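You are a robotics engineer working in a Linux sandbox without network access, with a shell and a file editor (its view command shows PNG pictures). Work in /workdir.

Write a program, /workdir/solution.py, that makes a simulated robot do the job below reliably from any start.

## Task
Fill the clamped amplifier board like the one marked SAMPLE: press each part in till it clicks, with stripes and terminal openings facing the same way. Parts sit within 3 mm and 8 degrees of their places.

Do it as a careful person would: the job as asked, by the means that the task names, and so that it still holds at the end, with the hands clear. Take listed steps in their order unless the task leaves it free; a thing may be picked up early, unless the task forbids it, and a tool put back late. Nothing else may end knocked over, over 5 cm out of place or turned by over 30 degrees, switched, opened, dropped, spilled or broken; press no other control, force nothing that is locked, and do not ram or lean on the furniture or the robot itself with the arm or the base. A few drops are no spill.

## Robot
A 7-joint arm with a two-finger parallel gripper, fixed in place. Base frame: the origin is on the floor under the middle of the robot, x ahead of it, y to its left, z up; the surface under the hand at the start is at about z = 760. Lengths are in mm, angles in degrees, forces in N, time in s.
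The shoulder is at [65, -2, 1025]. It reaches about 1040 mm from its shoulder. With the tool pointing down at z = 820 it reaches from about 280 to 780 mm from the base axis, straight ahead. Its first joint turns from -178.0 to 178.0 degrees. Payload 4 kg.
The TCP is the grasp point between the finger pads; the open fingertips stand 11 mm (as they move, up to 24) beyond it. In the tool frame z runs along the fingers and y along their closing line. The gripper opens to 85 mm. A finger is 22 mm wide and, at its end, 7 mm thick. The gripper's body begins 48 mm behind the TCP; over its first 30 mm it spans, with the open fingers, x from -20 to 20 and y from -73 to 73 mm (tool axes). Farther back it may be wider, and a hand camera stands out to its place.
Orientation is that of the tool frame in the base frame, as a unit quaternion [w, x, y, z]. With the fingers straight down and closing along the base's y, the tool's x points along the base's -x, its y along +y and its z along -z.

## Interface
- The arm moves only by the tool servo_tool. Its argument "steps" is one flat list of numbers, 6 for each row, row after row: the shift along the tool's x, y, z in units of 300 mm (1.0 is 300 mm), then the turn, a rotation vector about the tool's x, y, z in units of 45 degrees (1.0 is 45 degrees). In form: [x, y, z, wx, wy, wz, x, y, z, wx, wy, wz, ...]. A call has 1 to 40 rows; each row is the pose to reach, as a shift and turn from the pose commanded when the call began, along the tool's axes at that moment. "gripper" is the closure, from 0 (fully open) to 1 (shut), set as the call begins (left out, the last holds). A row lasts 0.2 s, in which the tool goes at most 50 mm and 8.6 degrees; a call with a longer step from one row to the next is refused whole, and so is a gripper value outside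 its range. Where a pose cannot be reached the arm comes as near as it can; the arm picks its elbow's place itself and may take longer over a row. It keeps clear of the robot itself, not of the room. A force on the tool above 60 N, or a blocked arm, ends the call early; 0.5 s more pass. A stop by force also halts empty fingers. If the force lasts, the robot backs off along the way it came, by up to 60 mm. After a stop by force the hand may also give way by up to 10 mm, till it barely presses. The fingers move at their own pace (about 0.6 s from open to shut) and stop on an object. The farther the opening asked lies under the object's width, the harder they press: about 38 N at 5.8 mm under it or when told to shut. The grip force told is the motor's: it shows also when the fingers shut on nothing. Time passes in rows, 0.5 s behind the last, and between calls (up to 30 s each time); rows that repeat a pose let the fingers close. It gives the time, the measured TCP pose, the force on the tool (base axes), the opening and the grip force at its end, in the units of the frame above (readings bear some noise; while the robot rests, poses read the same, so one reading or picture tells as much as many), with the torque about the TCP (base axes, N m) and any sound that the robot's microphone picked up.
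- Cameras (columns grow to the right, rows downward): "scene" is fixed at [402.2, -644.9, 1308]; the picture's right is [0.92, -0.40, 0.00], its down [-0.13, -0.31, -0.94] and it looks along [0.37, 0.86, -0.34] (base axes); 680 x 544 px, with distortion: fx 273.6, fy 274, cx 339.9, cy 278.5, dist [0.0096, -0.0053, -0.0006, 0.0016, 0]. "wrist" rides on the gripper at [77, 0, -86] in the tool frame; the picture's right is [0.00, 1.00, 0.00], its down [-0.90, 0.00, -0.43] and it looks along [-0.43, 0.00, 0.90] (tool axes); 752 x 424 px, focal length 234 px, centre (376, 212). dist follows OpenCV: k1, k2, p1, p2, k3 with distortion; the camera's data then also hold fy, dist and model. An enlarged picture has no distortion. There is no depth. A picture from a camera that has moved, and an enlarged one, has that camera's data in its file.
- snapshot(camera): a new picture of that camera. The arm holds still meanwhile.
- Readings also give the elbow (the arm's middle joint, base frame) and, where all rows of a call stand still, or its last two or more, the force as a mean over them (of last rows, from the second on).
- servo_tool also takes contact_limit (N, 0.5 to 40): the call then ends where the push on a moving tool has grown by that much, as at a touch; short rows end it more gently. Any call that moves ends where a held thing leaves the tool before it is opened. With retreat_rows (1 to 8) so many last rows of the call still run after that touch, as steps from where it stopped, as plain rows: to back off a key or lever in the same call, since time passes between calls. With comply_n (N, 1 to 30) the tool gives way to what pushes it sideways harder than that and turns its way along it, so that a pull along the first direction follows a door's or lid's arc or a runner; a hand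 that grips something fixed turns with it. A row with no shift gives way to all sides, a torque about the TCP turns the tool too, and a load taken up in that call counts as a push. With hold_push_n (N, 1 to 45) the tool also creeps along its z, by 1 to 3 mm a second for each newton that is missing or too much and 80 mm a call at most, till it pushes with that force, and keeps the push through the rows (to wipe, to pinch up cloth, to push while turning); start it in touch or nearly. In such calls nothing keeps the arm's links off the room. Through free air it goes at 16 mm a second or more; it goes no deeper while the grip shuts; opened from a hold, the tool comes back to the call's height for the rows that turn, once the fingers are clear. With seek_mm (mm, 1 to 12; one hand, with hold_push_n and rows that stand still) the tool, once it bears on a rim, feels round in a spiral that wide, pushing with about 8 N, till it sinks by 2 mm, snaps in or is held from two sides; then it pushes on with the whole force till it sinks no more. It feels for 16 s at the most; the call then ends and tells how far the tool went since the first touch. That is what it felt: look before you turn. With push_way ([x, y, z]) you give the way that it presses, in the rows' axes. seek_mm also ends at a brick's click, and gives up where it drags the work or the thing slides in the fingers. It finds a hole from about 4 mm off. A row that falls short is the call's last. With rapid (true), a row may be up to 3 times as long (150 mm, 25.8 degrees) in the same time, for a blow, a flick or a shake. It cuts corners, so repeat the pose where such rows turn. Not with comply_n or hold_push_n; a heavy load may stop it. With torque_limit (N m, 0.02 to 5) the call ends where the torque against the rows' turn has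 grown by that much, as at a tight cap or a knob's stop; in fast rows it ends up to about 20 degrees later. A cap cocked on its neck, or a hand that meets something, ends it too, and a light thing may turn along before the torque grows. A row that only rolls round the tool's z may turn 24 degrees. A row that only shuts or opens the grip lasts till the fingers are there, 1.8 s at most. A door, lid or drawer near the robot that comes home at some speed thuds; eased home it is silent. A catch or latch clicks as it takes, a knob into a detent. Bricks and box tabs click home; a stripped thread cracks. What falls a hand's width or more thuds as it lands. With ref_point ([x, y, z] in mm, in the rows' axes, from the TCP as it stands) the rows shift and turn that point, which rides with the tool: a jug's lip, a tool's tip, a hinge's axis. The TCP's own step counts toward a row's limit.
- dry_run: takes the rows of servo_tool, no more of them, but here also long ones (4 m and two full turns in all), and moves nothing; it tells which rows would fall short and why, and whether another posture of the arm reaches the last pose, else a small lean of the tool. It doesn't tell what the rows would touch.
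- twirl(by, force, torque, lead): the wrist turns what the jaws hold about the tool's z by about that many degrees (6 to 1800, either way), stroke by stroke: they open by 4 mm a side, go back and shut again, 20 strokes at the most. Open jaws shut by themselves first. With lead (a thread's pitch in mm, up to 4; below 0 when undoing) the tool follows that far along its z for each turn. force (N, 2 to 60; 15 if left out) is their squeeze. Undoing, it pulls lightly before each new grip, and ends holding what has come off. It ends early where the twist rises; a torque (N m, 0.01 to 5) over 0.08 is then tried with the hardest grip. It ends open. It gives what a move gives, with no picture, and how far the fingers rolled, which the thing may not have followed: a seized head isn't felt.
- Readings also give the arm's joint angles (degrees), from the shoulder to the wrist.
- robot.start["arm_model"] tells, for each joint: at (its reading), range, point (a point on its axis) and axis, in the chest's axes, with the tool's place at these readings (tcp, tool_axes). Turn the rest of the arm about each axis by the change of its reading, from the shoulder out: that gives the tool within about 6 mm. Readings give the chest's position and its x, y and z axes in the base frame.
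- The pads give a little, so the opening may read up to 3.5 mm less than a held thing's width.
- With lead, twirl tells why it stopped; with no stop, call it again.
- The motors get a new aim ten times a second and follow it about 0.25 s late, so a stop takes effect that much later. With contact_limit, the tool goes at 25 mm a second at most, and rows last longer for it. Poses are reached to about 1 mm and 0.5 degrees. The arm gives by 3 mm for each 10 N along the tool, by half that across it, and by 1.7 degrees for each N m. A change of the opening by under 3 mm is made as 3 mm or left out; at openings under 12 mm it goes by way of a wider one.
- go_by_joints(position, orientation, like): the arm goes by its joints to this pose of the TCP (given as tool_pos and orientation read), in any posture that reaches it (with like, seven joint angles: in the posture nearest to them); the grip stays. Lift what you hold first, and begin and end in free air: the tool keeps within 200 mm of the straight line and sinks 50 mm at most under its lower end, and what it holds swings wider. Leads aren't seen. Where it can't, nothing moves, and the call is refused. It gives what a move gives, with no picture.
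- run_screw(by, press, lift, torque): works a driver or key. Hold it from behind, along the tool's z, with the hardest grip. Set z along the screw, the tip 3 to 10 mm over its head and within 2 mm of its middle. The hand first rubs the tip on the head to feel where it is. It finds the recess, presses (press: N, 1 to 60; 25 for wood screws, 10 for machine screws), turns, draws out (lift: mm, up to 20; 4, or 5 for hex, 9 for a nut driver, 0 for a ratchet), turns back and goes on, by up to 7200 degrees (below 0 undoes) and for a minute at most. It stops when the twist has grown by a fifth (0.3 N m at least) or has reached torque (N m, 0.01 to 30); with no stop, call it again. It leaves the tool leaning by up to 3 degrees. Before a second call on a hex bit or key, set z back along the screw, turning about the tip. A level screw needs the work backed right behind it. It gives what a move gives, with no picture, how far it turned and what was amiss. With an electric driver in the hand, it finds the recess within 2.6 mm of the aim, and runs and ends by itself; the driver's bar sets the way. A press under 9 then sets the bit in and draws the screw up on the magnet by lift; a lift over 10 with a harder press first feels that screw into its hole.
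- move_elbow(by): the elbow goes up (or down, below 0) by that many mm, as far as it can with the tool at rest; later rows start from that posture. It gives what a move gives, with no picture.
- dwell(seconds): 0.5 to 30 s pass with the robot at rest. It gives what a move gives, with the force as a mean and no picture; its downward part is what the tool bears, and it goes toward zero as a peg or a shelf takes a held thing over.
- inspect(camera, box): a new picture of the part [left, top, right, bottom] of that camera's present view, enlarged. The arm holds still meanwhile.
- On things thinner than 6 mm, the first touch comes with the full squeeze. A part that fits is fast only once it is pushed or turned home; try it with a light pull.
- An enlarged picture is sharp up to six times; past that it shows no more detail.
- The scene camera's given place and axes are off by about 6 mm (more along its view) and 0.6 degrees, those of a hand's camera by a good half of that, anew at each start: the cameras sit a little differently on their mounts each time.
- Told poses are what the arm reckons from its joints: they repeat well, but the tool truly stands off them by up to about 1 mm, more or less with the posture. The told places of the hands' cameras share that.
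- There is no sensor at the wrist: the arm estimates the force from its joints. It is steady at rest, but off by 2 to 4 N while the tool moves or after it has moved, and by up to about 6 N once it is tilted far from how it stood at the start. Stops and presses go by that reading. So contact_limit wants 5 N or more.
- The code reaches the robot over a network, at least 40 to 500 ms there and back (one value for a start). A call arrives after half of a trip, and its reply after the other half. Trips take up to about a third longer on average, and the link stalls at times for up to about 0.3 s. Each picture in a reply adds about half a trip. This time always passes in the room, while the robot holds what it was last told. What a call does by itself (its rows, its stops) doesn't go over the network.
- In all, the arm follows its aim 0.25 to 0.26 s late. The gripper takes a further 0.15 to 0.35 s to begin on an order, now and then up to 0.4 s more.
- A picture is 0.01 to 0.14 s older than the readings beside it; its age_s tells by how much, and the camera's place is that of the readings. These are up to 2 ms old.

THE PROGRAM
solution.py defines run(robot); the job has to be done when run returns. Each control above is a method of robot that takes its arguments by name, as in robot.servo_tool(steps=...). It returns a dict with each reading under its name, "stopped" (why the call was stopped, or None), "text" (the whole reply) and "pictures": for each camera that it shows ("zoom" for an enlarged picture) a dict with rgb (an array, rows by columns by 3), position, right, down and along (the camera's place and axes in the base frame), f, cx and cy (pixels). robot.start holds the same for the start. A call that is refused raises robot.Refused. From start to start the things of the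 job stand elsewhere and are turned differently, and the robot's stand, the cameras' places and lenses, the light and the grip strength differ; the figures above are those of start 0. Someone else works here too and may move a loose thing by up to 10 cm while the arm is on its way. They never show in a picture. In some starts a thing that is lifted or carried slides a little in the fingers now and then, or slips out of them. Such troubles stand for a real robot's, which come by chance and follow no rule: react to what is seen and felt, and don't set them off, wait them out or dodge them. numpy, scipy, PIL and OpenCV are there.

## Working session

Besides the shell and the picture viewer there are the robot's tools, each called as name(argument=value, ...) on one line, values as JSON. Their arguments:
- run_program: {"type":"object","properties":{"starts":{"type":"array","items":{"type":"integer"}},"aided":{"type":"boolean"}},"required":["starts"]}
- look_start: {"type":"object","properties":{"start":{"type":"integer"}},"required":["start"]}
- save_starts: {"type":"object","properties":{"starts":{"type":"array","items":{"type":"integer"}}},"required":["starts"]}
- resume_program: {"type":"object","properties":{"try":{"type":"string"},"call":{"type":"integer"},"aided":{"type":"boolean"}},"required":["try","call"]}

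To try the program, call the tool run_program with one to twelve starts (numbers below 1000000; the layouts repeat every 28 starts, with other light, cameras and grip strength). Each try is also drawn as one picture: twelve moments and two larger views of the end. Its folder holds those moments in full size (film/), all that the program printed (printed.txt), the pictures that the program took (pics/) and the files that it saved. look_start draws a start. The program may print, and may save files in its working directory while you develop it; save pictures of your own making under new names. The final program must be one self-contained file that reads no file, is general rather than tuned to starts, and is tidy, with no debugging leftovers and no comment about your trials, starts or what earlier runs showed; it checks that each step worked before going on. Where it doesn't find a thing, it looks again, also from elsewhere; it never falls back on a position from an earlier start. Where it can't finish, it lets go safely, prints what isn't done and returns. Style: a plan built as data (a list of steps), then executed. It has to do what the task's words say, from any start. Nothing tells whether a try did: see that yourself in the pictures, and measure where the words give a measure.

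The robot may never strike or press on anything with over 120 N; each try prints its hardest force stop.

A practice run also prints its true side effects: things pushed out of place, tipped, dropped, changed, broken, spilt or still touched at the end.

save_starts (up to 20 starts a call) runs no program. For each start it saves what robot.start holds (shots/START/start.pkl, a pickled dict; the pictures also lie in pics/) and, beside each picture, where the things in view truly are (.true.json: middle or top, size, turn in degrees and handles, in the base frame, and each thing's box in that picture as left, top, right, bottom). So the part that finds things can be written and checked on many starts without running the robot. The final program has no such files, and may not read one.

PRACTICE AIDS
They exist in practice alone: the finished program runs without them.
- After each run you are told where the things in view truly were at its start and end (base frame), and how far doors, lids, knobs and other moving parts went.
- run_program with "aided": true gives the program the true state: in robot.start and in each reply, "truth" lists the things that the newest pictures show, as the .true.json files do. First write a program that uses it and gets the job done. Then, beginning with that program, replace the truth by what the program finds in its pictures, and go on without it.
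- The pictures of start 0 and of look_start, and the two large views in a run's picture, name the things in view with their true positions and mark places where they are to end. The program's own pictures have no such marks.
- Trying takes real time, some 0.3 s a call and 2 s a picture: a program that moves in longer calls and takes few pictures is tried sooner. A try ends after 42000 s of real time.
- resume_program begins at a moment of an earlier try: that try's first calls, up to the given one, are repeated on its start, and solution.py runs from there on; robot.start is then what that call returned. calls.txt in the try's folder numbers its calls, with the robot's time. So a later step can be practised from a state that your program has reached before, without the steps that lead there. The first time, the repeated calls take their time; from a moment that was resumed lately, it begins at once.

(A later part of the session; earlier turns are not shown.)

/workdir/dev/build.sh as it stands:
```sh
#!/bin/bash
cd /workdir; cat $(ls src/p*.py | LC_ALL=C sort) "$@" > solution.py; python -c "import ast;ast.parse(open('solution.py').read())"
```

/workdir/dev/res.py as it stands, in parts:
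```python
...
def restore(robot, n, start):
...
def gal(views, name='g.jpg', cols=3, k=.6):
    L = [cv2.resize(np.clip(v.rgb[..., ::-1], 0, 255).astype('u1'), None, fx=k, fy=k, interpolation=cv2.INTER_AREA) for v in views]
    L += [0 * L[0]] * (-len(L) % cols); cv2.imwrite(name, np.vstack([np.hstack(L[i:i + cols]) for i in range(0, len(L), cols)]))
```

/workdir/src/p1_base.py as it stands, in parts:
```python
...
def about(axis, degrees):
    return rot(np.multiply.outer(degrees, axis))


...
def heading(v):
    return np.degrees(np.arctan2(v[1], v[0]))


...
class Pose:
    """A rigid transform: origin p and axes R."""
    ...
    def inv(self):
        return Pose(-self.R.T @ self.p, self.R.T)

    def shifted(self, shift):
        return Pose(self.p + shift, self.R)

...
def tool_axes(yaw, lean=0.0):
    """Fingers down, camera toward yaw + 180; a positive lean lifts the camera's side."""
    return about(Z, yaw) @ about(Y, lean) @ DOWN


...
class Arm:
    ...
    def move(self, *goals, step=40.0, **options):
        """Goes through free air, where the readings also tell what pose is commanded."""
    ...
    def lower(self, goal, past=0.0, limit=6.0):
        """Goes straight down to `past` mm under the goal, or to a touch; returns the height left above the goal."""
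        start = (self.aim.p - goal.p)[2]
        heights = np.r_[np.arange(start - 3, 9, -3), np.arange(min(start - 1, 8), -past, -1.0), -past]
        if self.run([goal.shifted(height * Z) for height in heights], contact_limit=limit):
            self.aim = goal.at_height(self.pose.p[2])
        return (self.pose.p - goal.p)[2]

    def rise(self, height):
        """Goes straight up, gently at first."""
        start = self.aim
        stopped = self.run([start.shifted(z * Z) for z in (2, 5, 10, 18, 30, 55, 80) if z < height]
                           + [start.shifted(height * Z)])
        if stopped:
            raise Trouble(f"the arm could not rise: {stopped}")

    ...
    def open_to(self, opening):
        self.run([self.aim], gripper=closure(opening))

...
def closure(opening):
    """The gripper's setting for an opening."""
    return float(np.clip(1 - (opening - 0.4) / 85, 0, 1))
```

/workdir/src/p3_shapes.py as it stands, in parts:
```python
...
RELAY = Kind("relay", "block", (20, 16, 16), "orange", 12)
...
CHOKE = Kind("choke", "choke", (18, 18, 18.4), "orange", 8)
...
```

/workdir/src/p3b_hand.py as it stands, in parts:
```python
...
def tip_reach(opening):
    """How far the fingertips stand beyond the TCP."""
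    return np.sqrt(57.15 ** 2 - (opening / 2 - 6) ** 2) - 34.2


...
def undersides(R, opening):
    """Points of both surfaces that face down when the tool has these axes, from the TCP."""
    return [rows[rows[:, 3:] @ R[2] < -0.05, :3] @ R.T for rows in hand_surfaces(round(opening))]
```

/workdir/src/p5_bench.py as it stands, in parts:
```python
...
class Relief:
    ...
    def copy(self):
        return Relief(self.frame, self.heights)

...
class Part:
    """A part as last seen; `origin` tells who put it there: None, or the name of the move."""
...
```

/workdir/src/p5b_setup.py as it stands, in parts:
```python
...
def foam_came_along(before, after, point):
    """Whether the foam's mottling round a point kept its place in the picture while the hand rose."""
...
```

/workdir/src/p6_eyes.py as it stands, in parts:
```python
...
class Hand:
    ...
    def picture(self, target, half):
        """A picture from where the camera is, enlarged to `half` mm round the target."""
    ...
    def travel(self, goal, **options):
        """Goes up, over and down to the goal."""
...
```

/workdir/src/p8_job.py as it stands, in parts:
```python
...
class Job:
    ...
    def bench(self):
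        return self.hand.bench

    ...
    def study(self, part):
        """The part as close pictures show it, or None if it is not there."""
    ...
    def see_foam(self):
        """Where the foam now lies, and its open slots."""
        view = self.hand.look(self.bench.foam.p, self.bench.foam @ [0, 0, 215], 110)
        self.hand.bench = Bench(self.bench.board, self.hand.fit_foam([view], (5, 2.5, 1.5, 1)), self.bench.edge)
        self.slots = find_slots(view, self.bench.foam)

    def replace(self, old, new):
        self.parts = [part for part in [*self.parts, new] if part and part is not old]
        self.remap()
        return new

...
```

```bash
cd /workdir; cat src/p8_job.py dev/trace.py dev/res.py dev/e1.py dev/rp.py
```

```text
# ---------------------------------------------------------------- carrying out a move

HOVER = 20.0
PUSH = 45.0


def frame_size(kind):
    """How many mm round a part a close picture takes in."""
    return 0.6 * kind.size.max() + 14


class Transfer:
    """One planned move of one part, from reaching for it to letting go."""

    def __init__(self, hand, planner, part, seat):
        self.hand, self.arm, self.planner, self.part, self.kind = hand, hand.arm, planner, part, part.kind
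        self.move, self.grip, self.target = planner.plan(part, seat)
        self.hold, self.clicked = None, False
        wedged = part.upright and part.kind.pin and hand.bench.on_foam(part.centre) and not part.origin
        self.steps = [self.reach, self.take, *[self.loosen] * bool(wedged), self.bring,
                      getattr(self, self.move.name), self.release]

    @property
    def tool(self):
        """The tool's pose that puts the part on its target."""
        return self.target @ self.hold.inv()

    def reach(self):
        """Goes over the part and makes sure that it still lies there."""
        part, kind = self.part, self.kind
        self.arm.raise_elbow()
        self.hand.travel(self.grip.tool.shifted(30 * Z), gripper=closure(self.grip.opening))
        view = self.hand.picture(part.centre, frame_size(kind))
        spin = 0.01 if kind.round and abs(part.pose.R[2, 2]) > 0.9 else 3
        pose = refine(kind.fine, part.pose, [view], (1.5, 1.5, 0.05, 0.01, 0.01, spin), pivot=kind.middle)[0]
        shift = pose @ kind.middle - part.centre
        if judge(kind, [pose], [view])[1][0] < 0.2 or np.linalg.norm(shift) > 2.5:
            raise Trouble(f"the {kind.name} is no longer where it was")
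        self.grip.tool, self.part = self.grip.tool.shifted(shift), Part(kind, part.pose.shifted(shift))

    def take(self):
        if self.arm.lower(self.grip.tool, limit=7) > 2:
            self.planner.shunned.append(self.grip.tool)
            raise Trouble(f"the fingers met something beside the {self.kind.name}")
        self.hold = self.arm.aim.inv() @ self.part.pose
        self.arm.run([self.arm.aim], gripper=1.0)
        if not min(self.kind.size) - 3.5 < self.arm.opening < self.grip.width + 2.5:
            self.planner.shunned.append(self.grip.tool)
            raise Trouble(f"the {self.kind.name} is not between the fingers")
        self.grip.width = self.arm.opening

    def loosen(self):
        """Levers out a part whose pins are wedged in the foam, with a finger holding the foam down."""
        start, foot, foam = self.arm.aim, self.part.pose.p, self.hand.bench.foam
        inward = unit(start.R[:, 1] * [1, 1, 0])
        inward *= 1 if inward @ (foam.p - foot) > 0 else -1

        def rocked(side, tilt):
            pivot = foot + side * self.grip.width / 2
            tool = Pose(pivot - Z, about(np.cross(Z, side), tilt)) @ Pose(-pivot) @ start
            lowest = tool.p[2] + undersides(tool.R, self.grip.width)[0][:, 2].min()
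            return tool.shifted(max(foam.p[2] - 2 - lowest, 0) * Z)
        for side, least in product((inward, -inward), (26, 38)):
            way = [rocked(side, tilt) for tilt in range(2, 42, 2)]
            way = list(takewhile(lambda tool: self.planner.has_room(tool.shifted(3 * Z), self.grip.width, 1), way))
            if len(way) < 9:
                continue
            done = min(least // 2, len(way))
            self.arm.run(way[:done])
            while self.arm.opening > self.grip.width + 1 and done < len(way):
                self.arm.run(way[done:done + 2])
                done += 2
            before, top = self.hand.picture(foot, 40), self.arm.aim
            self.arm.rise(8)
            if not foam_came_along(before, self.hand.picture(foot + 7 * Z, 40), foot):
                return
            self.arm.run([top.shifted(height * Z) for height in (6, 4, 2)] + way[:done][::-2] + [start])
        raise Trouble(f"the {self.kind.name} is stuck in the foam")

    def check_hold(self):
        """Sees how the part sits in the fingers; returns whether that is much as it was thought to."""
        if abs(self.arm.opening - self.grip.width) > 3.5:
            raise Trouble(f"the {self.kind.name} has slipped from the fingers")
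        if self.move.name == "lay":
            return True
        view = self.hand.picture(self.arm.pose @ self.hold @ self.kind.middle, frame_size(self.kind))
        before, (self.hold, match) = self.hold, fit_in_hand(self.kind, self.hold, view)
        if match < 0.15:
            raise Trouble(f"the {self.kind.name} is not to be seen in the fingers")
        return angle_between(before, self.hold) < 6 and np.linalg.norm(before.p - self.hold.p) < 3

    def bring(self):
        """Carries the part over its target, choosing that anew if the part sits otherwise than planned."""
        self.arm.rise(18)
        for _ in range(4):
            self.hand.travel(self.tool.shifted(HOVER * Z))
            if self.check_hold():
                return
            if not self.planner.fits(self.kind, self.move, self.grip.width, self.hold, self.target):
                self.target = self.planner.target(self.kind, self.move, self.grip.width, self.hold)
                if not self.target:
                    break
        raise Trouble(f"the {self.kind.name} sits badly in the fingers")

    def lay(self):
        self.arm.lower(self.tool, past=1.5)

    def stand(self):
        """Lets the pins into the slot, trying beside it if they land on its rim."""
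        gap = release_gap(self.kind, self.target, self.tool, self.grip.width)
        for along, across in ((0, 0), (0, 1), (0, -1), (0, 2), (0, -2), (1.5, 0.5), (-1.5, -0.5), (1.5, -1.5), (-1.5, 1.5)):
            goal = self.tool.shifted(self.target.R @ [along, across, gap])
            self.arm.move(goal.shifted((9 - gap) * Z))
            if self.arm.lower(goal, past=0.3 if gap else 1.0) + gap < 4.3 or not self.kind.pin:
                return
            self.arm.rise(3)
        raise Trouble(f"the pins of the {self.kind.name} do not find the slot")

    def insert(self):
        """Feels for the holes and presses the part in."""
        clicks = self.arm.clicks
        for turn in (0, 8, -8, 16, -16) if self.kind.round else (0, 0):
            goal = self.target @ Pose(R=about(Z, turn)) @ self.hold.inv()
            self.arm.move(goal.shifted((9 if self.kind.pin else 13) * Z))
            self.arm.lower(goal, past=3)
            if self.arm.clicks == clicks:
                self.arm.seek(PUSH)
            self.clicked = self.arm.clicks > clicks
            if self.clicked or (self.arm.pose.p - goal.p)[2] < 2.5:
                return
            self.arm.rise(12)
            self.check_hold()
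        raise Trouble(f"the {self.kind.name} does not find its holes")

    def release(self):
        self.arm.open_to(max(self.arm.opening + 8, 12.5))
        self.hold = None
        self.arm.rise(self.hand.table + TRAVEL - self.arm.aim.p[2])


# ---------------------------------------------------------------- the job


class Job:
    """What is known of the bench and the parts, and the steps that fill the board."""

    def __init__(self, robot):
        self.hand = Hand(robot)
        self.arm = self.hand.arm
        self.seats, self.fitted, self.parts, self.slots, self.shunned = {}, {}, [], [], []
        self.model = self.clutter = self.transfer = None

    @property
    def bench(self):
        return self.hand.bench

    def relief(self, without=None):
        relief = Relief(self.bench.board, np.maximum(self.bench.relief.heights, self.clutter.heights))
        relief.add_block(Box(self.model, [-120, -95, 0], [120, 75, 36]))
        for block in self.bench.pots:
            relief.add_block(block)
        for part in [*self.parts, *self.fitted.values()]:
            if part is not without:
                relief.add_part(part)
        return relief

    def remap(self):
        self.hand.obstacles = self.relief().grown(7)

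    def measure_bench(self):
        self.model = self.hand.learn_bench()

    def read_sample(self):
        views = self.hand.look_over(self.model)
        self.model = locate_sample(views, self.model)
        readings = read_sample(views, self.model)
        if np.median([match for match, _, _ in readings]) < 0.35:
            raise Trouble("the sample cannot be made out")
        self.seats = {place: (kind, seat) for place, (_, kind, seat) in zip(PLACES, readings)}

    def missing(self):
        """The kinds of the parts that are neither fitted nor known to lie anywhere."""
        kinds = [kind for place, (kind, _) in self.seats.items() if place not in self.fitted]
        for part in self.parts:
            kinds.remove(part.kind)
        return kinds

    def find_parts(self):
        """Surveys the table for the parts that are still wanted, more widely if some do not show."""
        self.parts, views = [], []
        for wide in (False, True):
            views += self.hand.survey(wide)
            corners = ((-160, self.bench.edge), (620, 250)) if wide else ((-50, self.bench.edge), (540, 190))
            leads = self.bench.find(self.missing(), views, *corners, [*self.parts, *self.fitted.values()])
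            self.clutter = clutter_relief(self.bench, views, [*self.parts, *(lead for lead in leads if lead.score > SURE)])
            self.remap()
            for lead in leads:
                if lead.kind in self.missing() and not any(map(lead.overlaps, [*self.parts, *self.fitted.values()])):
                    part = lead if lead.score > SURE else self.study(lead)
                    if part and not any(map(part.overlaps, [*self.parts, *self.fitted.values()])):
                        self.parts.append(part)
            if not self.missing():
                break
        self.clutter = clutter_relief(self.bench, views, self.parts)
        self.remap()

    def study(self, part):
        """The part as close pictures show it, or None if it is not there."""
        kind, bench = part.kind, self.bench
        way = heading(part.pose.R[:, 1] if abs(part.pose.R[2, 2]) > 0.7 else -part.pose.R[:, 2])
        views, best = [], None
        for turn in (30, 190, -75):
            views.append(self.hand.look(part.centre, part.centre + about(Z, way + turn) @ [75, 0, 165], frame_size(kind)))
            if len(views) > 1:
                options = [bench.polish(kind, [part.pose], views)]
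                if not part.origin or options[0].score < SURE:
                    options.append(bench.climb(kind, *bench.guesses(kind, part.centre, views)[1:], views))
                best = max(options, key=lambda option: option.score)
                if best.score > SURE:
                    break
        if best.score < 0.42:
            return None
        if kind is CHOKE and part.origin == "stand" and best.upright:
            return Part(kind, Pose(best.pose.p, part.pose.R), best.score, part.origin)
        return Part(kind, best.pose, best.score, part.origin if best.upright == part.upright else None)

    def see_foam(self):
        """Where the foam now lies, and its open slots."""
        view = self.hand.look(self.bench.foam.p, self.bench.foam @ [0, 0, 215], 110)
        self.hand.bench = Bench(self.bench.board, self.hand.fit_foam([view], (5, 2.5, 1.5, 1)), self.bench.edge)
        self.slots = find_slots(view, self.bench.foam)

    def replace(self, old, new):
        self.parts = [part for part in [*self.parts, new] if part and part is not old]
        self.remap()
        return new

    def awkwardness(self, part):
        """Parts on the foam come first, as they are in the way; then those with the most room round them."""
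        if self.bench.on_foam(part.centre):
            return -2 + (part.kind is CHOKE or not part.upright)
        around = part.centre + np.vstack([circle(part.kind.width / 2 + gap, 24) for gap in (6, 12, 20)])
        return (self.relief(part).at(around) > self.bench.table + 2).mean()

    def order(self):
        """The places that are still empty, in the order in which their parts are best taken."""
        empty, places = [place for place in self.seats if place not in self.fitted], []
        for part in sorted(self.parts, key=self.awkwardness):
            places.append(next(place for place in empty if self.seats[place][0] is part.kind and place not in places))
        return places + [place for place in empty if place not in places]

    def fill(self, place):
        """Brings a part to its place, by way of the foam if it first has to be turned upright."""
        kind, seat = self.seats[place]
        part = min((part for part in self.parts if part.kind is kind), key=self.awkwardness, default=None)
        if not part:
            raise Trouble(f"no {kind.name} is to be found")
        for _ in range(7):
            if not (part.upright and kind is not CHOKE or part.origin == "stand"):
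                self.see_foam()
            part = self.replace(part, self.study(part))
            if not part:
                raise Trouble(f"the {kind.name} is no longer where it was")
            planner = Planner(self.arm.kinematics, self.bench, self.relief(part), self.slots, self.shunned)
            self.transfer = transfer = Transfer(self.hand, planner, part, seat)
            for step in transfer.steps:
                step()
            moved = Part(kind, transfer.target, origin=transfer.move.name)
            if transfer.move.name == "insert":
                self.fitted[place] = moved
                self.replace(part, None)
                return
            part = self.replace(part, moved)
        raise Trouble(f"the {kind.name} does not come upright")


def run(robot):
    job = Job(robot)
    for step in (job.measure_bench, job.read_sample, job.find_parts):
        step()
    for place in job.order():
        job.fill(place)


# ---- development tracing
import time as _t, pickle as _pk, traceback as _tb
np.set_printoptions(suppress=True, linewidth=200, precision=1)
_S = dict(calls=0, pics=[], t0=_t.time(), job=None, shots=[], time=0)
def _log(*a): print(f"[{_S['calls']} {_S['time']:.0f}s]", *a)
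class _Robot:
    def __init__(s, r): s._r = r; s.start = r.start; s.Refused = r.Refused
    def __getattr__(s, n):
        f = getattr(s._r, n)
        def g(**k):
            _S['calls'] += 1
            rep = f(**k); _S['last'] = rep; _S['time'] = rep.get('time_s', _S['time'])
            if rep.get('heard') and rep['heard'] != 'snap': _log('HEARD', rep['heard'])
            if rep.get('stopped') and 'contact_limit' not in k and 'seek_mm' not in k: _log('STOP', n, rep['stopped'], [v for q, v in rep.items() if q.startswith('stopped in')], rep.get('joint angles'))
            return rep
        return g
def _crop(view, kind, pose, text, size=200):
    img = np.clip(view.rgb[..., ::-1], 0, 255).astype('u1').copy()
    e = kind.fine.edges; way = unit(pose.inv() @ view.pose.p - e[:, :3]); sh, _ = edge_sight(e, lambda c: (way * c).sum(1))
    P = pose @ e[sh, :3]; P = P[~view.hidden(P)]
    for u, v in view.project(P): cv2.circle(img, (int(u), int(v)), 1, (0, 255, 0), -1)
    c = pose @ kind.middle; u, v = view.project(c); h = frame_size(kind) * .85 * view.scale(c)
    im = cv2.warpAffine(img, np.array([[size / 2 / h, 0, size / 2 - u * size / 2 / h], [0, size / 2 / h, size / 2 - v * size / 2 / h]]), (size, size))
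    cv2.putText(im, f"{_S['calls']} {text}", (2, 12), 0, .42, (0, 255, 255), 1); _S['shots'].append(im)
def _wrap(owner, name, after):
    f = getattr(owner, name) if owner else globals()[name]
    def g(*a, **k):
        r = f(*a, **k); after(r, *a, **k); return r
    g.__name__ = name
    setattr(owner, name, g) if owner else globals().__setitem__(name, g)
def _pic(v, h, target, half):
    _S['view'] = v; _S['views'] = (_S.get('views', []) + [v])[-3:]
    _S['pics'].append(dict(call=_S['calls'], target=target, opening=h.arm.opening, foam=h.bench and (h.bench.foam.p, h.bench.foam.R)))
_wrap(Hand, 'picture', _pic)
def _pose(p):
    b = _S['job'].bench; q = b.foam.inv() @ p.centre
    return f"{p.kind.name} at {q} tilt {angle(p.pose.R[:, 2], Z):.0f} score {p.score:.2f}"
def _study(r, job, part):
    _log('study', _pose(r) if r else f'NOT FOUND {_pose(part)}', f'moved {np.linalg.norm(r.centre - part.centre):.1f} {angle_between(r.pose, part.pose):.0f}' if r else '')
    p = r or part
    for v in _S['views'][-2:]: _crop(v, p.kind, p.pose, f'study {p.score if r else -1:.2f}')
_wrap(Job, 'study', _study)
_wrap(Job, '__init__', lambda r, job, robot: _S.update(job=job))
_wrap(Job, 'find_parts', lambda r, job: _log('found', len(job.parts), 'missing', [k.name for k in job.missing()], 'low', [_pose(p) for p in job.parts if p.score < .55]))
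_wrap(Job, 'see_foam', lambda r, job: _log('foam', job.bench.board.inv() @ job.bench.foam.p, round(heading((job.bench.board.inv() @ job.bench.foam).R[:, 0]), 1), 'slots', len(job.slots)))
_wrap(None, 'read_sample', lambda r, *a: _log('sample', ' '.join(k.name[0] + ('-' if s.R[0, 0] < 0 else '') + '%.0f' % (10 * m) for m, k, s in r)))
def _plan(r, t, *a):
    g = t.grip; _log(f'PLAN {t.move.name} {t.kind.name} lean {angle(g.tool.R[:, 2], -Z):.0f} w {g.width:.1f} open {g.opening:.1f} merit {g.merit:.2f}')
_wrap(Transfer, '__init__', _plan)
_judge = judge
def judge(kind, poses, views):
    r = _judge(kind, poses, views); _S['judged'] = (poses, r); return r
def _reach(r, t):
    poses, (ev, m) = _S['judged']; _crop(_S['view'], t.kind, poses[0], f'hover {m[0]:.2f}')
    _log(f'  hover match {m[0]:.2f} shift', t.part.centre - [p for p in _S['job'].parts if p.kind is t.kind and np.linalg.norm(p.centre - t.part.centre) < 5][0].centre, 'J', t.arm.joints.round())
_wrap(Transfer, 'reach', _reach)
_wrap(Transfer, 'take', lambda r, t: _log('  took', t.arm.opening, 'F', _S['last']['force']))
def _inhand(r, kind, hold, view):
    _log(f'  in hand match {r[1]:.2f} shift', r[0] @ kind.middle - hold @ kind.middle, 'turn', rotvec(r[0].R @ hold.R.T)); _crop(view, kind, view.tool @ r[0], f'hand {r[1]:.2f}')
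_wrap(None, 'fit_in_hand', _inhand)
_wrap(None, 'foam_came_along', lambda r, *a: _log('  foam came along', r, 'tilt %.0f' % angle(_S['job'].arm.aim.R[:, 2], -Z), _S['job'].arm.opening))
_wrap(Arm, 'lower', lambda r, a, *b, **k: _log(f'  lower left {r:.1f}', 'touch' if _S['last']['stopped'] else '', 'Fz', _S['last']['force'][2], _S['last'].get('heard') or ''))
_wrap(Arm, 'seek', lambda r, a, f: _log('  seek', _S['last'].get('the tool went since the first touch'), _S['last'].get('heard'), (_S['last']['stopped'] or '')[15:70], 'Fz', _S['last']['force'][2]))
_wrap(Transfer, 'insert', lambda r, t: _log('  INSERTED', t.kind.name, 'click' if t.clicked else 'NO CLICK', 'off', t.hand.bench.board.R.T @ (t.arm.pose.p - t.tool.p)))
_Trouble_init = Trouble.__init__
def _ti(s, *a): _Trouble_init(s, *a); _log('TROUBLE', *a)
Trouble.__init__ = _ti
_run = run
def run(robot):
    try: _run(_Robot(robot))
    except Exception: print(_tb.format_exc()[-900:])
    job = _S['job']; L = _S['shots']
    for k in range(0, len(L), 35):
        G = L[k:k + 35]; G += [0 * G[0]] * (-len(G) % 7)
        cv2.imwrite(f'shots{k // 35}.jpg', np.vstack([np.hstack(G[i:i + 7]) for i in range(0, len(G), 7)]))
    pk = lambda p: (p.p, p.R)
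    if job.bench: _pk.dump(dict(pics=_S['pics'], fix=pk(job.hand.correction), balance=job.hand.balance, board=pk(job.bench.board), edge=job.bench.edge), open('state.pkl', 'wb'))
    print('END fitted', len(job.fitted), 'real s', round(_t.time() - _S['t0']))

import pickle, glob
np.set_printoptions(suppress=True, linewidth=200, precision=2)
def restore(robot, n, start):
    st = dict(pickle.load(open(f'/workdir/shots/{start % 28}/start.pkl', 'rb'))); st.update(robot.start); robot.start = st
    S = pickle.load(open(glob.glob(f'/workdir/runs/{n:03d}_start{start}')[0] + '/state.pkl', 'rb'))
    job = Job(robot); h = job.hand; h.correction = Pose(*S['fix']); h.balance = S['balance']
    board = Pose(*S['board']); h.table = board.p[2] - BOARD_LEVEL
    h.bench = Bench(board, Pose(*[p for p in S['pics'] if p['foam']][5]['foam']), S['edge']); h.obstacles = h.bench.relief
    last = {}; note = h.arm.note
    def n2(r): last.clear(); last.update(r); note(r)
    h.arm.note = n2
    return job, h, h.arm, last
def gal(views, name='g.jpg', cols=3, k=.6):
    L = [cv2.resize(np.clip(v.rgb[..., ::-1], 0, 255).astype('u1'), None, fx=k, fy=k, interpolation=cv2.INTER_AREA) for v in views]
    L += [0 * L[0]] * (-len(L) % cols); cv2.imwrite(name, np.vstack([np.hstack(L[i:i + cols]) for i in range(0, len(L), cols)]))
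def run(robot):
    job, h, a, last = restore(robot, 18, 6); V = []
    for kind, at, yaw in ((RELAY, [-6.2, -44.2, 0], -90), (CHOKE, [-42, -35, 0], 116)):
        job.see_foam(); f = h.bench.foam; print('foam', h.bench.board.inv() @ f.p, heading(f.R[:, 0]))
        part = job.study(Part(kind, f @ Pose(at, about(Z, yaw)), origin='x')); foot = part.pose.p.copy(); foot[2] = f.p[2]
        way = part.pose.R[:, 0] if kind is RELAY else f.R[:, 1]
        way = way * np.sign(way @ f.R[:, 1])          # the camera's side = toward the foam's middle
        R = tool_axes(heading(way) + 180); w = kind.depth; tip = tip_reach(w)
        start = Pose(foot - 5 * way + (tip + .3) * Z, R)
        h.travel(start.shifted(30 * Z), gripper=closure(w + 8)); print('left', a.lower(start)); a.run([a.aim], gripper=1.0); start = a.aim
        C = foot + 4 * Z; axis = np.cross(Z, -way)
        def lever(t):
            tool = Pose(C, about(axis, t)) @ Pose(-C) @ start
            return tool.shifted((f.p[2] - 2 - tool.p[2] - undersides(tool.R, w)[0][:, 2].min()) * Z)
        for t in range(4, 44, 4):
            s = a.run([lever(t - 2), lever(t), lever(t)]); print(t, 'F', R.T @ last['force'], 'T', R.T @ last['torque'], a.opening, 'dz', (a.pose.p - a.aim.p)[2].round(1), s or '')
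            if t in (20, 40): V.append(h.picture(foot, 30))
        a.rise(8); V.append(h.picture(foot + 7 * Z, 30)); print('along', foam_came_along(V[-2], V[-1], foot))
        a.rise(20); a.move(Pose(f @ [70 if kind is RELAY else 30, 0, 50], R)); a.lower(Pose(f @ [70 if kind is RELAY else 30, 0, tip + 2], R)); a.open_to(40); a.rise(60)
    job.see_foam(); f = h.bench.foam; print('foam', h.bench.board.inv() @ f.p, heading(f.R[:, 0]))
    gal(V)
exec(open('/workdir/dev/ds.py').read())
for f in sorted(glob.glob('/workdir/src/p[6-8]*.py')): exec(compile(open(f).read(),f,'exec'))
class Run:
    def __init__(s,n,start=None):
        s.dir=sorted(glob.glob(f'/workdir/runs/{n:03d}_start{start if start is not None else "*"}'))[0]; s.start=int(s.dir.split('start')[-1])
        s.S=pickle.load(open(s.dir+'/state.pkl','rb')); s.files=sorted(glob.glob(s.dir+'/pics/*_zoom.png'),key=lambda f:int(os.path.basename(f).split('_')[0]))
        s.calls=[p['call'] for p in s.S['pics']]; s.board=Pose(*s.S['board']); s.files=s.files[-len(s.calls):]
        s.kin=Kinematics(pickle.load(open(f'/workdir/shots/{s.start%28}/start.pkl','rb')))
    def bench(s,call): return Bench(s.board,Pose(*s.S['pics'][s.calls.index(call)]['foam']),s.S['edge'])
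    def view(s,call):
        i=s.calls.index(call); e=s.S['pics'][i]; pic=json.load(open(s.files[i][:-3]+'json')); pic['rgb']=cv2.imread(s.files[i])[...,::-1].copy()
        v=View(pic,Pose(*s.S['fix']),s.S['balance']); b=s.bench(call); v.target=e['target']
        return v.furnish(b.blocks+b.pots+hand_boxes(v.tool,e['opening']),e['target'])
    def before(s,call,n): return [s.view(c) for c in [c for c in s.calls if c<=call][-n:]]
```

```bash
cd /workdir; cat > dev/e2.py <<'EOF'
def run(robot):
    job, h, a, last = restore(robot, 18, 6); V = []
    for kind, at, yaw in ((CHOKE, [-42, -35, 0], 116), (RELAY, [-6.2, -44.2, 0], -90)):
        job.see_foam(); f = h.bench.foam; print('foam', h.bench.board.inv() @ f.p, heading(f.R[:, 0]))
        part = job.study(Part(kind, f @ Pose(at, about(Z, yaw)), origin='x')); foot = part.pose.p.copy(); foot[2] = f.p[2]
        way = part.pose.R[:, 0] if kind is RELAY else f.R[:, 1]
        way = way * np.sign(way @ f.R[:, 1])
        R = tool_axes(heading(way) + (90 if kind is RELAY else -90) + 180); w = kind.width; tip = tip_reach(w)
        start = Pose(foot + (tip + .8) * Z, R)
        h.travel(start.shifted(30 * Z), gripper=closure(w + 8)); print('left', a.lower(start)); a.run([a.aim], gripper=1.0); start = a.aim
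        C = foot + 2 * Z; axis = np.cross(Z, way)
        def lever(t):
            tool = Pose(C, about(axis, t)) @ Pose(-C) @ start
            return tool.shifted((f.p[2] - 2 - tool.p[2] - undersides(tool.R, w)[0][:, 2].min()) * Z)
        for t in range(4, 36, 4):
            s = a.run([lever(t - 2), lever(t), lever(t)]); print(t, 'F', R.T @ last['force'], 'T', R.T @ last['torque'], a.opening, 'dz', (a.pose.p - a.aim.p)[2].round(1), s or '')
            if t in (16, 32): V.append(h.picture(foot, 30))
        top = a.aim; a.rise(8); V.append(h.picture(foot + 7 * Z, 30)); along = foam_came_along(V[-2], V[-1], foot); print('along', along)
        if along:
            a.run([top] + [lever(t) for t in range(28, 0, -4)]); a.open_to(30); a.rise(60); continue
        a.rise(20); a.move(Pose(f @ [70 if kind is RELAY else 30, 0, 50], R)); a.lower(Pose(f @ [70 if kind is RELAY else 30, 0, tip + 2], R)); a.open_to(40); a.rise(60)
    job.see_foam(); f = h.bench.foam; print('foam', h.bench.board.inv() @ f.p, heading(f.R[:, 0]))
    gal(V)
EOF
dev/build.sh dev/res.py dev/e2.py
```

```text
(no output)
```

resume_program(try="018_start6", call=75)

```text
start 6: the program crashed; ended at 160 s after 25 calls; force stops 0; side effects: none; picture: runs/020_start6/film.png
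truly, at the start (base frame, mm): red plug fuse middle [747.0, 135.0, 763.0], turned -39.0 degrees; blue plug fuse middle [657.0, 146.0, 763.0], turned -109.0 degrees; yellow film capacitor middle [435.0, 332.0, 765.0], turned -116.0 degrees; yellow film capacitor middle [496.0, 173.0, 765.0], turned -46.0 degrees; grey terminal block middle [340.0, 321.0, 766.0], turned -75.0 degrees; grey terminal block middle [714.0, 98.0, 766.0], turned 143.0 degrees; orange relay middle [526.0, 246.0, 780.0], turned -135.0 degrees; orange relay middle [421.0, 226.0, 768.0], turned 82.0 degrees; copper choke middle [508.0, 278.0, 780.0], turned 71.0 degrees; copper choke middle [693.0, 178.0, 769.0], turned -66.0 degrees; slim green capacitor middle [535.0, 159.0, 766.0], turned 78.0 degrees; slim green capacitor middle [459.0, 197.0, 766.0], turned -114.0 degrees; slim purple capacitor middle [497.0, 479.0, 766.0], turned -63.0 degrees; slim purple capacitor middle [628.0, 96.0, 766.0], turned -59.0 degrees; heat sink middle [729.0, 219.0, 771.0], turned -123.0 degrees; large black capacitor middle [517.0, 412.0, 772.0], turned 135.0 degrees
truly, at the end (base frame, mm): blue plug fuse middle [657.0, 146.0, 763.0], turned -109.0 degrees; yellow film capacitor middle [432.0, 334.0, 765.0], turned -122.0 degrees; yellow film capacitor middle [496.0, 173.0, 765.0], turned -46.0 degrees; grey terminal block middle [340.0, 321.0, 766.0], turned -75.0 degrees; grey terminal block middle [714.0, 98.0, 766.0], turned 143.0 degrees; orange relay middle [525.0, 252.0, 780.0], turned -130.0 degrees; orange relay middle [421.0, 226.0, 768.0], turned 82.0 degrees; copper choke middle [516.0, 276.0, 782.0], turned 57.0 degrees; copper choke middle [693.0, 178.0, 769.0], turned -66.0 degrees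; slim green capacitor middle [535.0, 159.0, 766.0], turned 78.0 degrees; slim green capacitor middle [459.0, 197.0, 766.0], turned -114.0 degrees; slim purple capacitor middle [497.0, 479.0, 766.0], turned -63.0 degrees; slim purple capacitor middle [628.0, 96.0, 766.0], turned -59.0 degrees; heat sink middle [729.0, 219.0, 771.0], turned -123.0 degrees; large black capacitor middle [503.0, 418.0, 775.0], turned 143.0 degrees; large black capacitor middle [598.0, 394.0, 772.0], turned 23.0 degrees
foam [270.75 -11.41  -7.6 ] -45.1788927977582
left -0.18058166614434867
4 F [-0.14  1.41 -5.5 ] T [0.21 0.14 0.17] 17.7 dz 3.7 
8 F [ 0.64  0.78 -2.5 ] T [0.25 0.08 0.07] 17.7 dz 3.5 
12 F [ 1.91  0.63 -3.5 ] T [ 0.18 -0.09 -0.07] 17.7 dz 3.1 
16 F [ 2.34  1.34 -2.2 ] T [ 0.29  0.05 -0.1 ] 17.7 dz 2.5 
20 F [ 0.99  1.27 -2.  ] T [ 0.3   0.2  -0.19] 17.7 dz 2.2 
24 F [-0.63  1.2  -0.2 ] T [ 0.07  0.33 -0.09] 17.7 dz 1.6 
28 F [ 0.42 -0.85 -0.5 ] T [0.12 0.09 0.14] 17.7 dz 0.7 
32 F [0.78 1.34 1.5 ] T [0.24 0.18 0.21] 17.7 dz 0.3 
along True
Traceback (most recent call last):
  File "solution.py", line 1900, in run
    job.see_foam(); f = h.bench.foam; print('foam', h.bench.board.inv() @ f.p, heading(f.R[:, 0]))
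    ~~~~~~~~~~~~^^
  File "solution.py", line 1827, in see_foam
    view = self.hand.look(self.bench.foam.p, self.bench.foam @ [0, 0, 215], 110)
  File "solution.py", line 1352, in look
    self.arm.move(goal, gripper=0.0)
    ~~~~~~~~~~~~~^^^^^^^^^^^^^^^^^^^
  File "solution.py", line 219, in move
    raise Trouble(f"the arm was stopped on its way: {stopped}")
<run_path>.Trouble: the arm was stopped on its way: it fell short
```

```bash
cd /workdir; tail -8 runs/020_start6/calls.txt | cut -c1-400; ls runs/020_start6/pics; python - <<'EOF'
import cv2,glob,numpy as np
fs=sorted(glob.glob('runs/020_start6/pics/*_zoom.png'))[-3:]
cv2.imwrite('/tmp/g.jpg',np.hstack([cv2.resize(cv2.imread(f),None,fx=.65,fy=.65) for f in fs]))
EOF
```

```text
93 150.6 s servo_tool
94 150.7 s inspect
95 151.9 s servo_tool
96 152.0 s inspect
97 154.3 s servo_tool
98 156.3 s servo_tool
99 158.4 s servo_tool
100 159.9 s servo_tool
092_zoom.json
092_zoom.png
094_zoom.json
094_zoom.png
097_zoom.json
097_zoom.png
106_zoom.json
106_zoom.png
112_zoom.json
112_zoom.png
114_zoom.json
114_zoom.png
```

View /tmp/g.jpg

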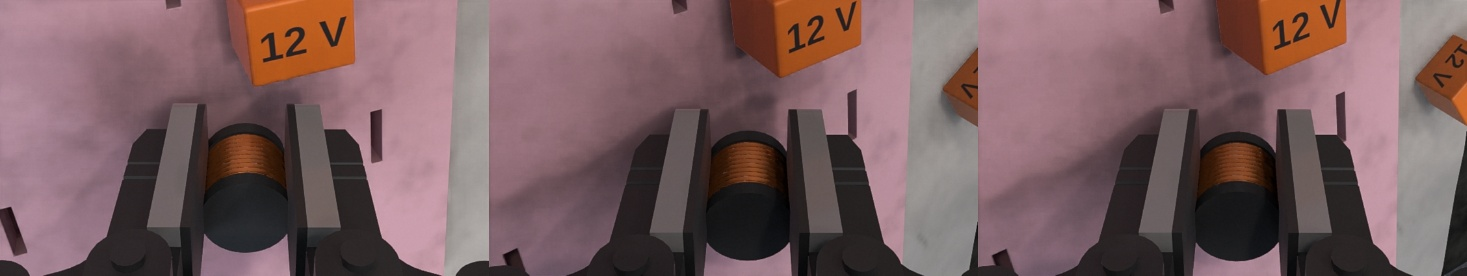

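```bash
cd /workdir; python - <<'EOF'
s=open('dev/e2.py').read()
s=s.replace("start = Pose(foot + (tip + .8) * Z, R)","start = Pose(foot + (tip - 0.) * Z, R)")
s=s.replace("print('left', a.lower(start)); a.run","print('left', a.lower(start, past=4), last['force']); a.run")
s=s.replace("range(4, 36, 4)","range(4, 48, 4)").replace("(16, 32)","(32, 44)").replace("range(28, 0, -4)","range(40, 0, -4)")
s=s.replace("def run(robot):\n    job, h, a, last = restore(robot, 18, 6); V = []","def run(robot):\n    job, h, a, last = restore(robot, 18, 6); V = []\n    try: go(job, h, a, last, V)\n    except Trouble as e: print(e, last['text'][:900])\n    gal(V)\ndef go(job, h, a, last, V):").replace("    gal(V)\n$","")
s=s.rstrip().rsplit('\n',1)[0]+'\n'
open('dev/e2.py','w').write(s)
EOF
dev/build.sh dev/res.py dev/e2.py
```

```text
(no output)
```

resume_program(try="018_start6", call=75)

```text
start 6: the program ran to its end; ended at 158 s after 25 calls; force stops 0; side effects: pcb choke is still touched; picture: runs/021_start6/film.png
truly, at the start (base frame, mm): red plug fuse middle [747.0, 135.0, 763.0], turned -39.0 degrees; blue plug fuse middle [657.0, 146.0, 763.0], turned -109.0 degrees; yellow film capacitor middle [435.0, 332.0, 765.0], turned -116.0 degrees; yellow film capacitor middle [496.0, 173.0, 765.0], turned -46.0 degrees; grey terminal block middle [340.0, 321.0, 766.0], turned -75.0 degrees; grey terminal block middle [714.0, 98.0, 766.0], turned 143.0 degrees; orange relay middle [526.0, 246.0, 780.0], turned -135.0 degrees; orange relay middle [421.0, 226.0, 768.0], turned 82.0 degrees; copper choke middle [508.0, 278.0, 780.0], turned 71.0 degrees; copper choke middle [693.0, 178.0, 769.0], turned -66.0 degrees; slim green capacitor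 middle [535.0, 159.0, 766.0], turned 78.0 degrees; slim green capacitor middle [459.0, 197.0, 766.0], turned -114.0 degrees; slim purple capacitor middle [497.0, 479.0, 766.0], turned -63.0 degrees; slim purple capacitor middle [628.0, 96.0, 766.0], turned -59.0 degrees; heat sink middle [729.0, 219.0, 771.0], turned -123.0 degrees; large black capacitor middle [517.0, 412.0, 772.0], turned 135.0 degrees
truly, at the end (base frame, mm): blue plug fuse middle [657.0, 146.0, 763.0], turned -109.0 degrees; yellow film capacitor middle [434.0, 333.0, 765.0], turned -117.0 degrees; yellow film capacitor middle [496.0, 173.0, 765.0], turned -46.0 degrees; grey terminal block middle [340.0, 321.0, 766.0], turned -75.0 degrees; grey terminal block middle [714.0, 98.0, 766.0], turned 143.0 degrees; orange relay middle [523.0, 243.0, 780.0], turned -129.0 degrees; orange relay middle [421.0, 226.0, 768.0], turned 82.0 degrees; copper choke middle [499.0, 275.0, 810.0], turned 58.0 degrees; copper choke middle [693.0, 178.0, 769.0], turned -66.0 degrees; slim green capacitor middle [529.0, 158.0, 766.0], turned 176.0 degrees; slim green capacitor middle [459.0, 197.0, 766.0], turned -114.0 degrees; slim purple capacitor middle [628.0, 96.0, 766.0], turned -59.0 degrees; heat sink middle [729.0, 219.0, 771.0], turned -123.0 degrees; large black capacitor middle [506.0, 419.0, 774.0], turned 157.0 degrees; large black capacitor middle [598.0, 394.0, 772.0], turned 23.0 degrees; ribbed silver knob middle [519.0, 118.0, 767.0], turned 152.0 degrees
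foam [270.75 -11.41  -7.6 ] -45.1788927977582
left -0.48945777508879473 [-0.5, -0.2, -1.2]
4 F [ 1.27 -0.43 -3.2 ] T [ 0.18  0.08 -0.22] 17.7 dz 1.7 
8 F [-0.63  1.77 -6.2 ] T [ 0.37 -0.04 -0.06] 17.7 dz 2.9 
12 F [ 1.21  2.05 -5.1 ] T [ 0.38 -0.19 -0.02] 17.7 dz 2.8 
16 F [ 1.49  1.9  -4.3 ] T [0.36 0.09 0.04] 17.7 dz 2.3 
20 F [ 1.2  -0.92 -2.7 ] T [ 0.06 -0.13 -0.04] 17.7 dz 1.8 
24 F [ 1.21  1.34 -1.9 ] T [ 0.   0.1 -0.1] 17.7 dz 1.3 
28 F [ 0.22  0.92 -0.1 ] T [0.09 0.2  0.05] 17.1 dz 0.6 
32 F [ 0.42 -0.28 -0.3 ] T [-0.02  0.18 -0.02] 17.7 dz 0.3 
36 F [-1.2   0.64 -0.6 ] T [-0.02  0.23 -0.14] 17.7 dz 0.3 
40 F [ 0.78  1.2  -0.7 ] T [-0.18  0.11 -0.26] 17.7 dz 0.9 
44 F [ 0.07 -0.07 -1.2 ] T [-0.18  0.07 -0.31] 17.7 dz 1.0 
along False
the arm could not rise: it fell short time_s: 158.4
tool_pos: [510.5, 281.0, 825.5]
orientation: [0.301, 0.873, -0.363, -0.123]
force: [-0.4, -0.7, -3.7]
torque: [-0.12, 0.06, 0.08]
opening: 17.7
grasp_force: 49.3
joint angles: [36.8, 76.0, 8.0, 24.4, 0.2, 117.0, -77.4]
elbow: [389.9, 239.9, 1126.1]
joints allow a turn about the tool's z of: [100.0, -250.0]
chest position: [-0.0, 0.0, 1024.9]
chest axes: [[1.0, 0.0, 0.0], [0.0, 1.0, 0.0], [0.0, 0.0, 1.0]]
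```

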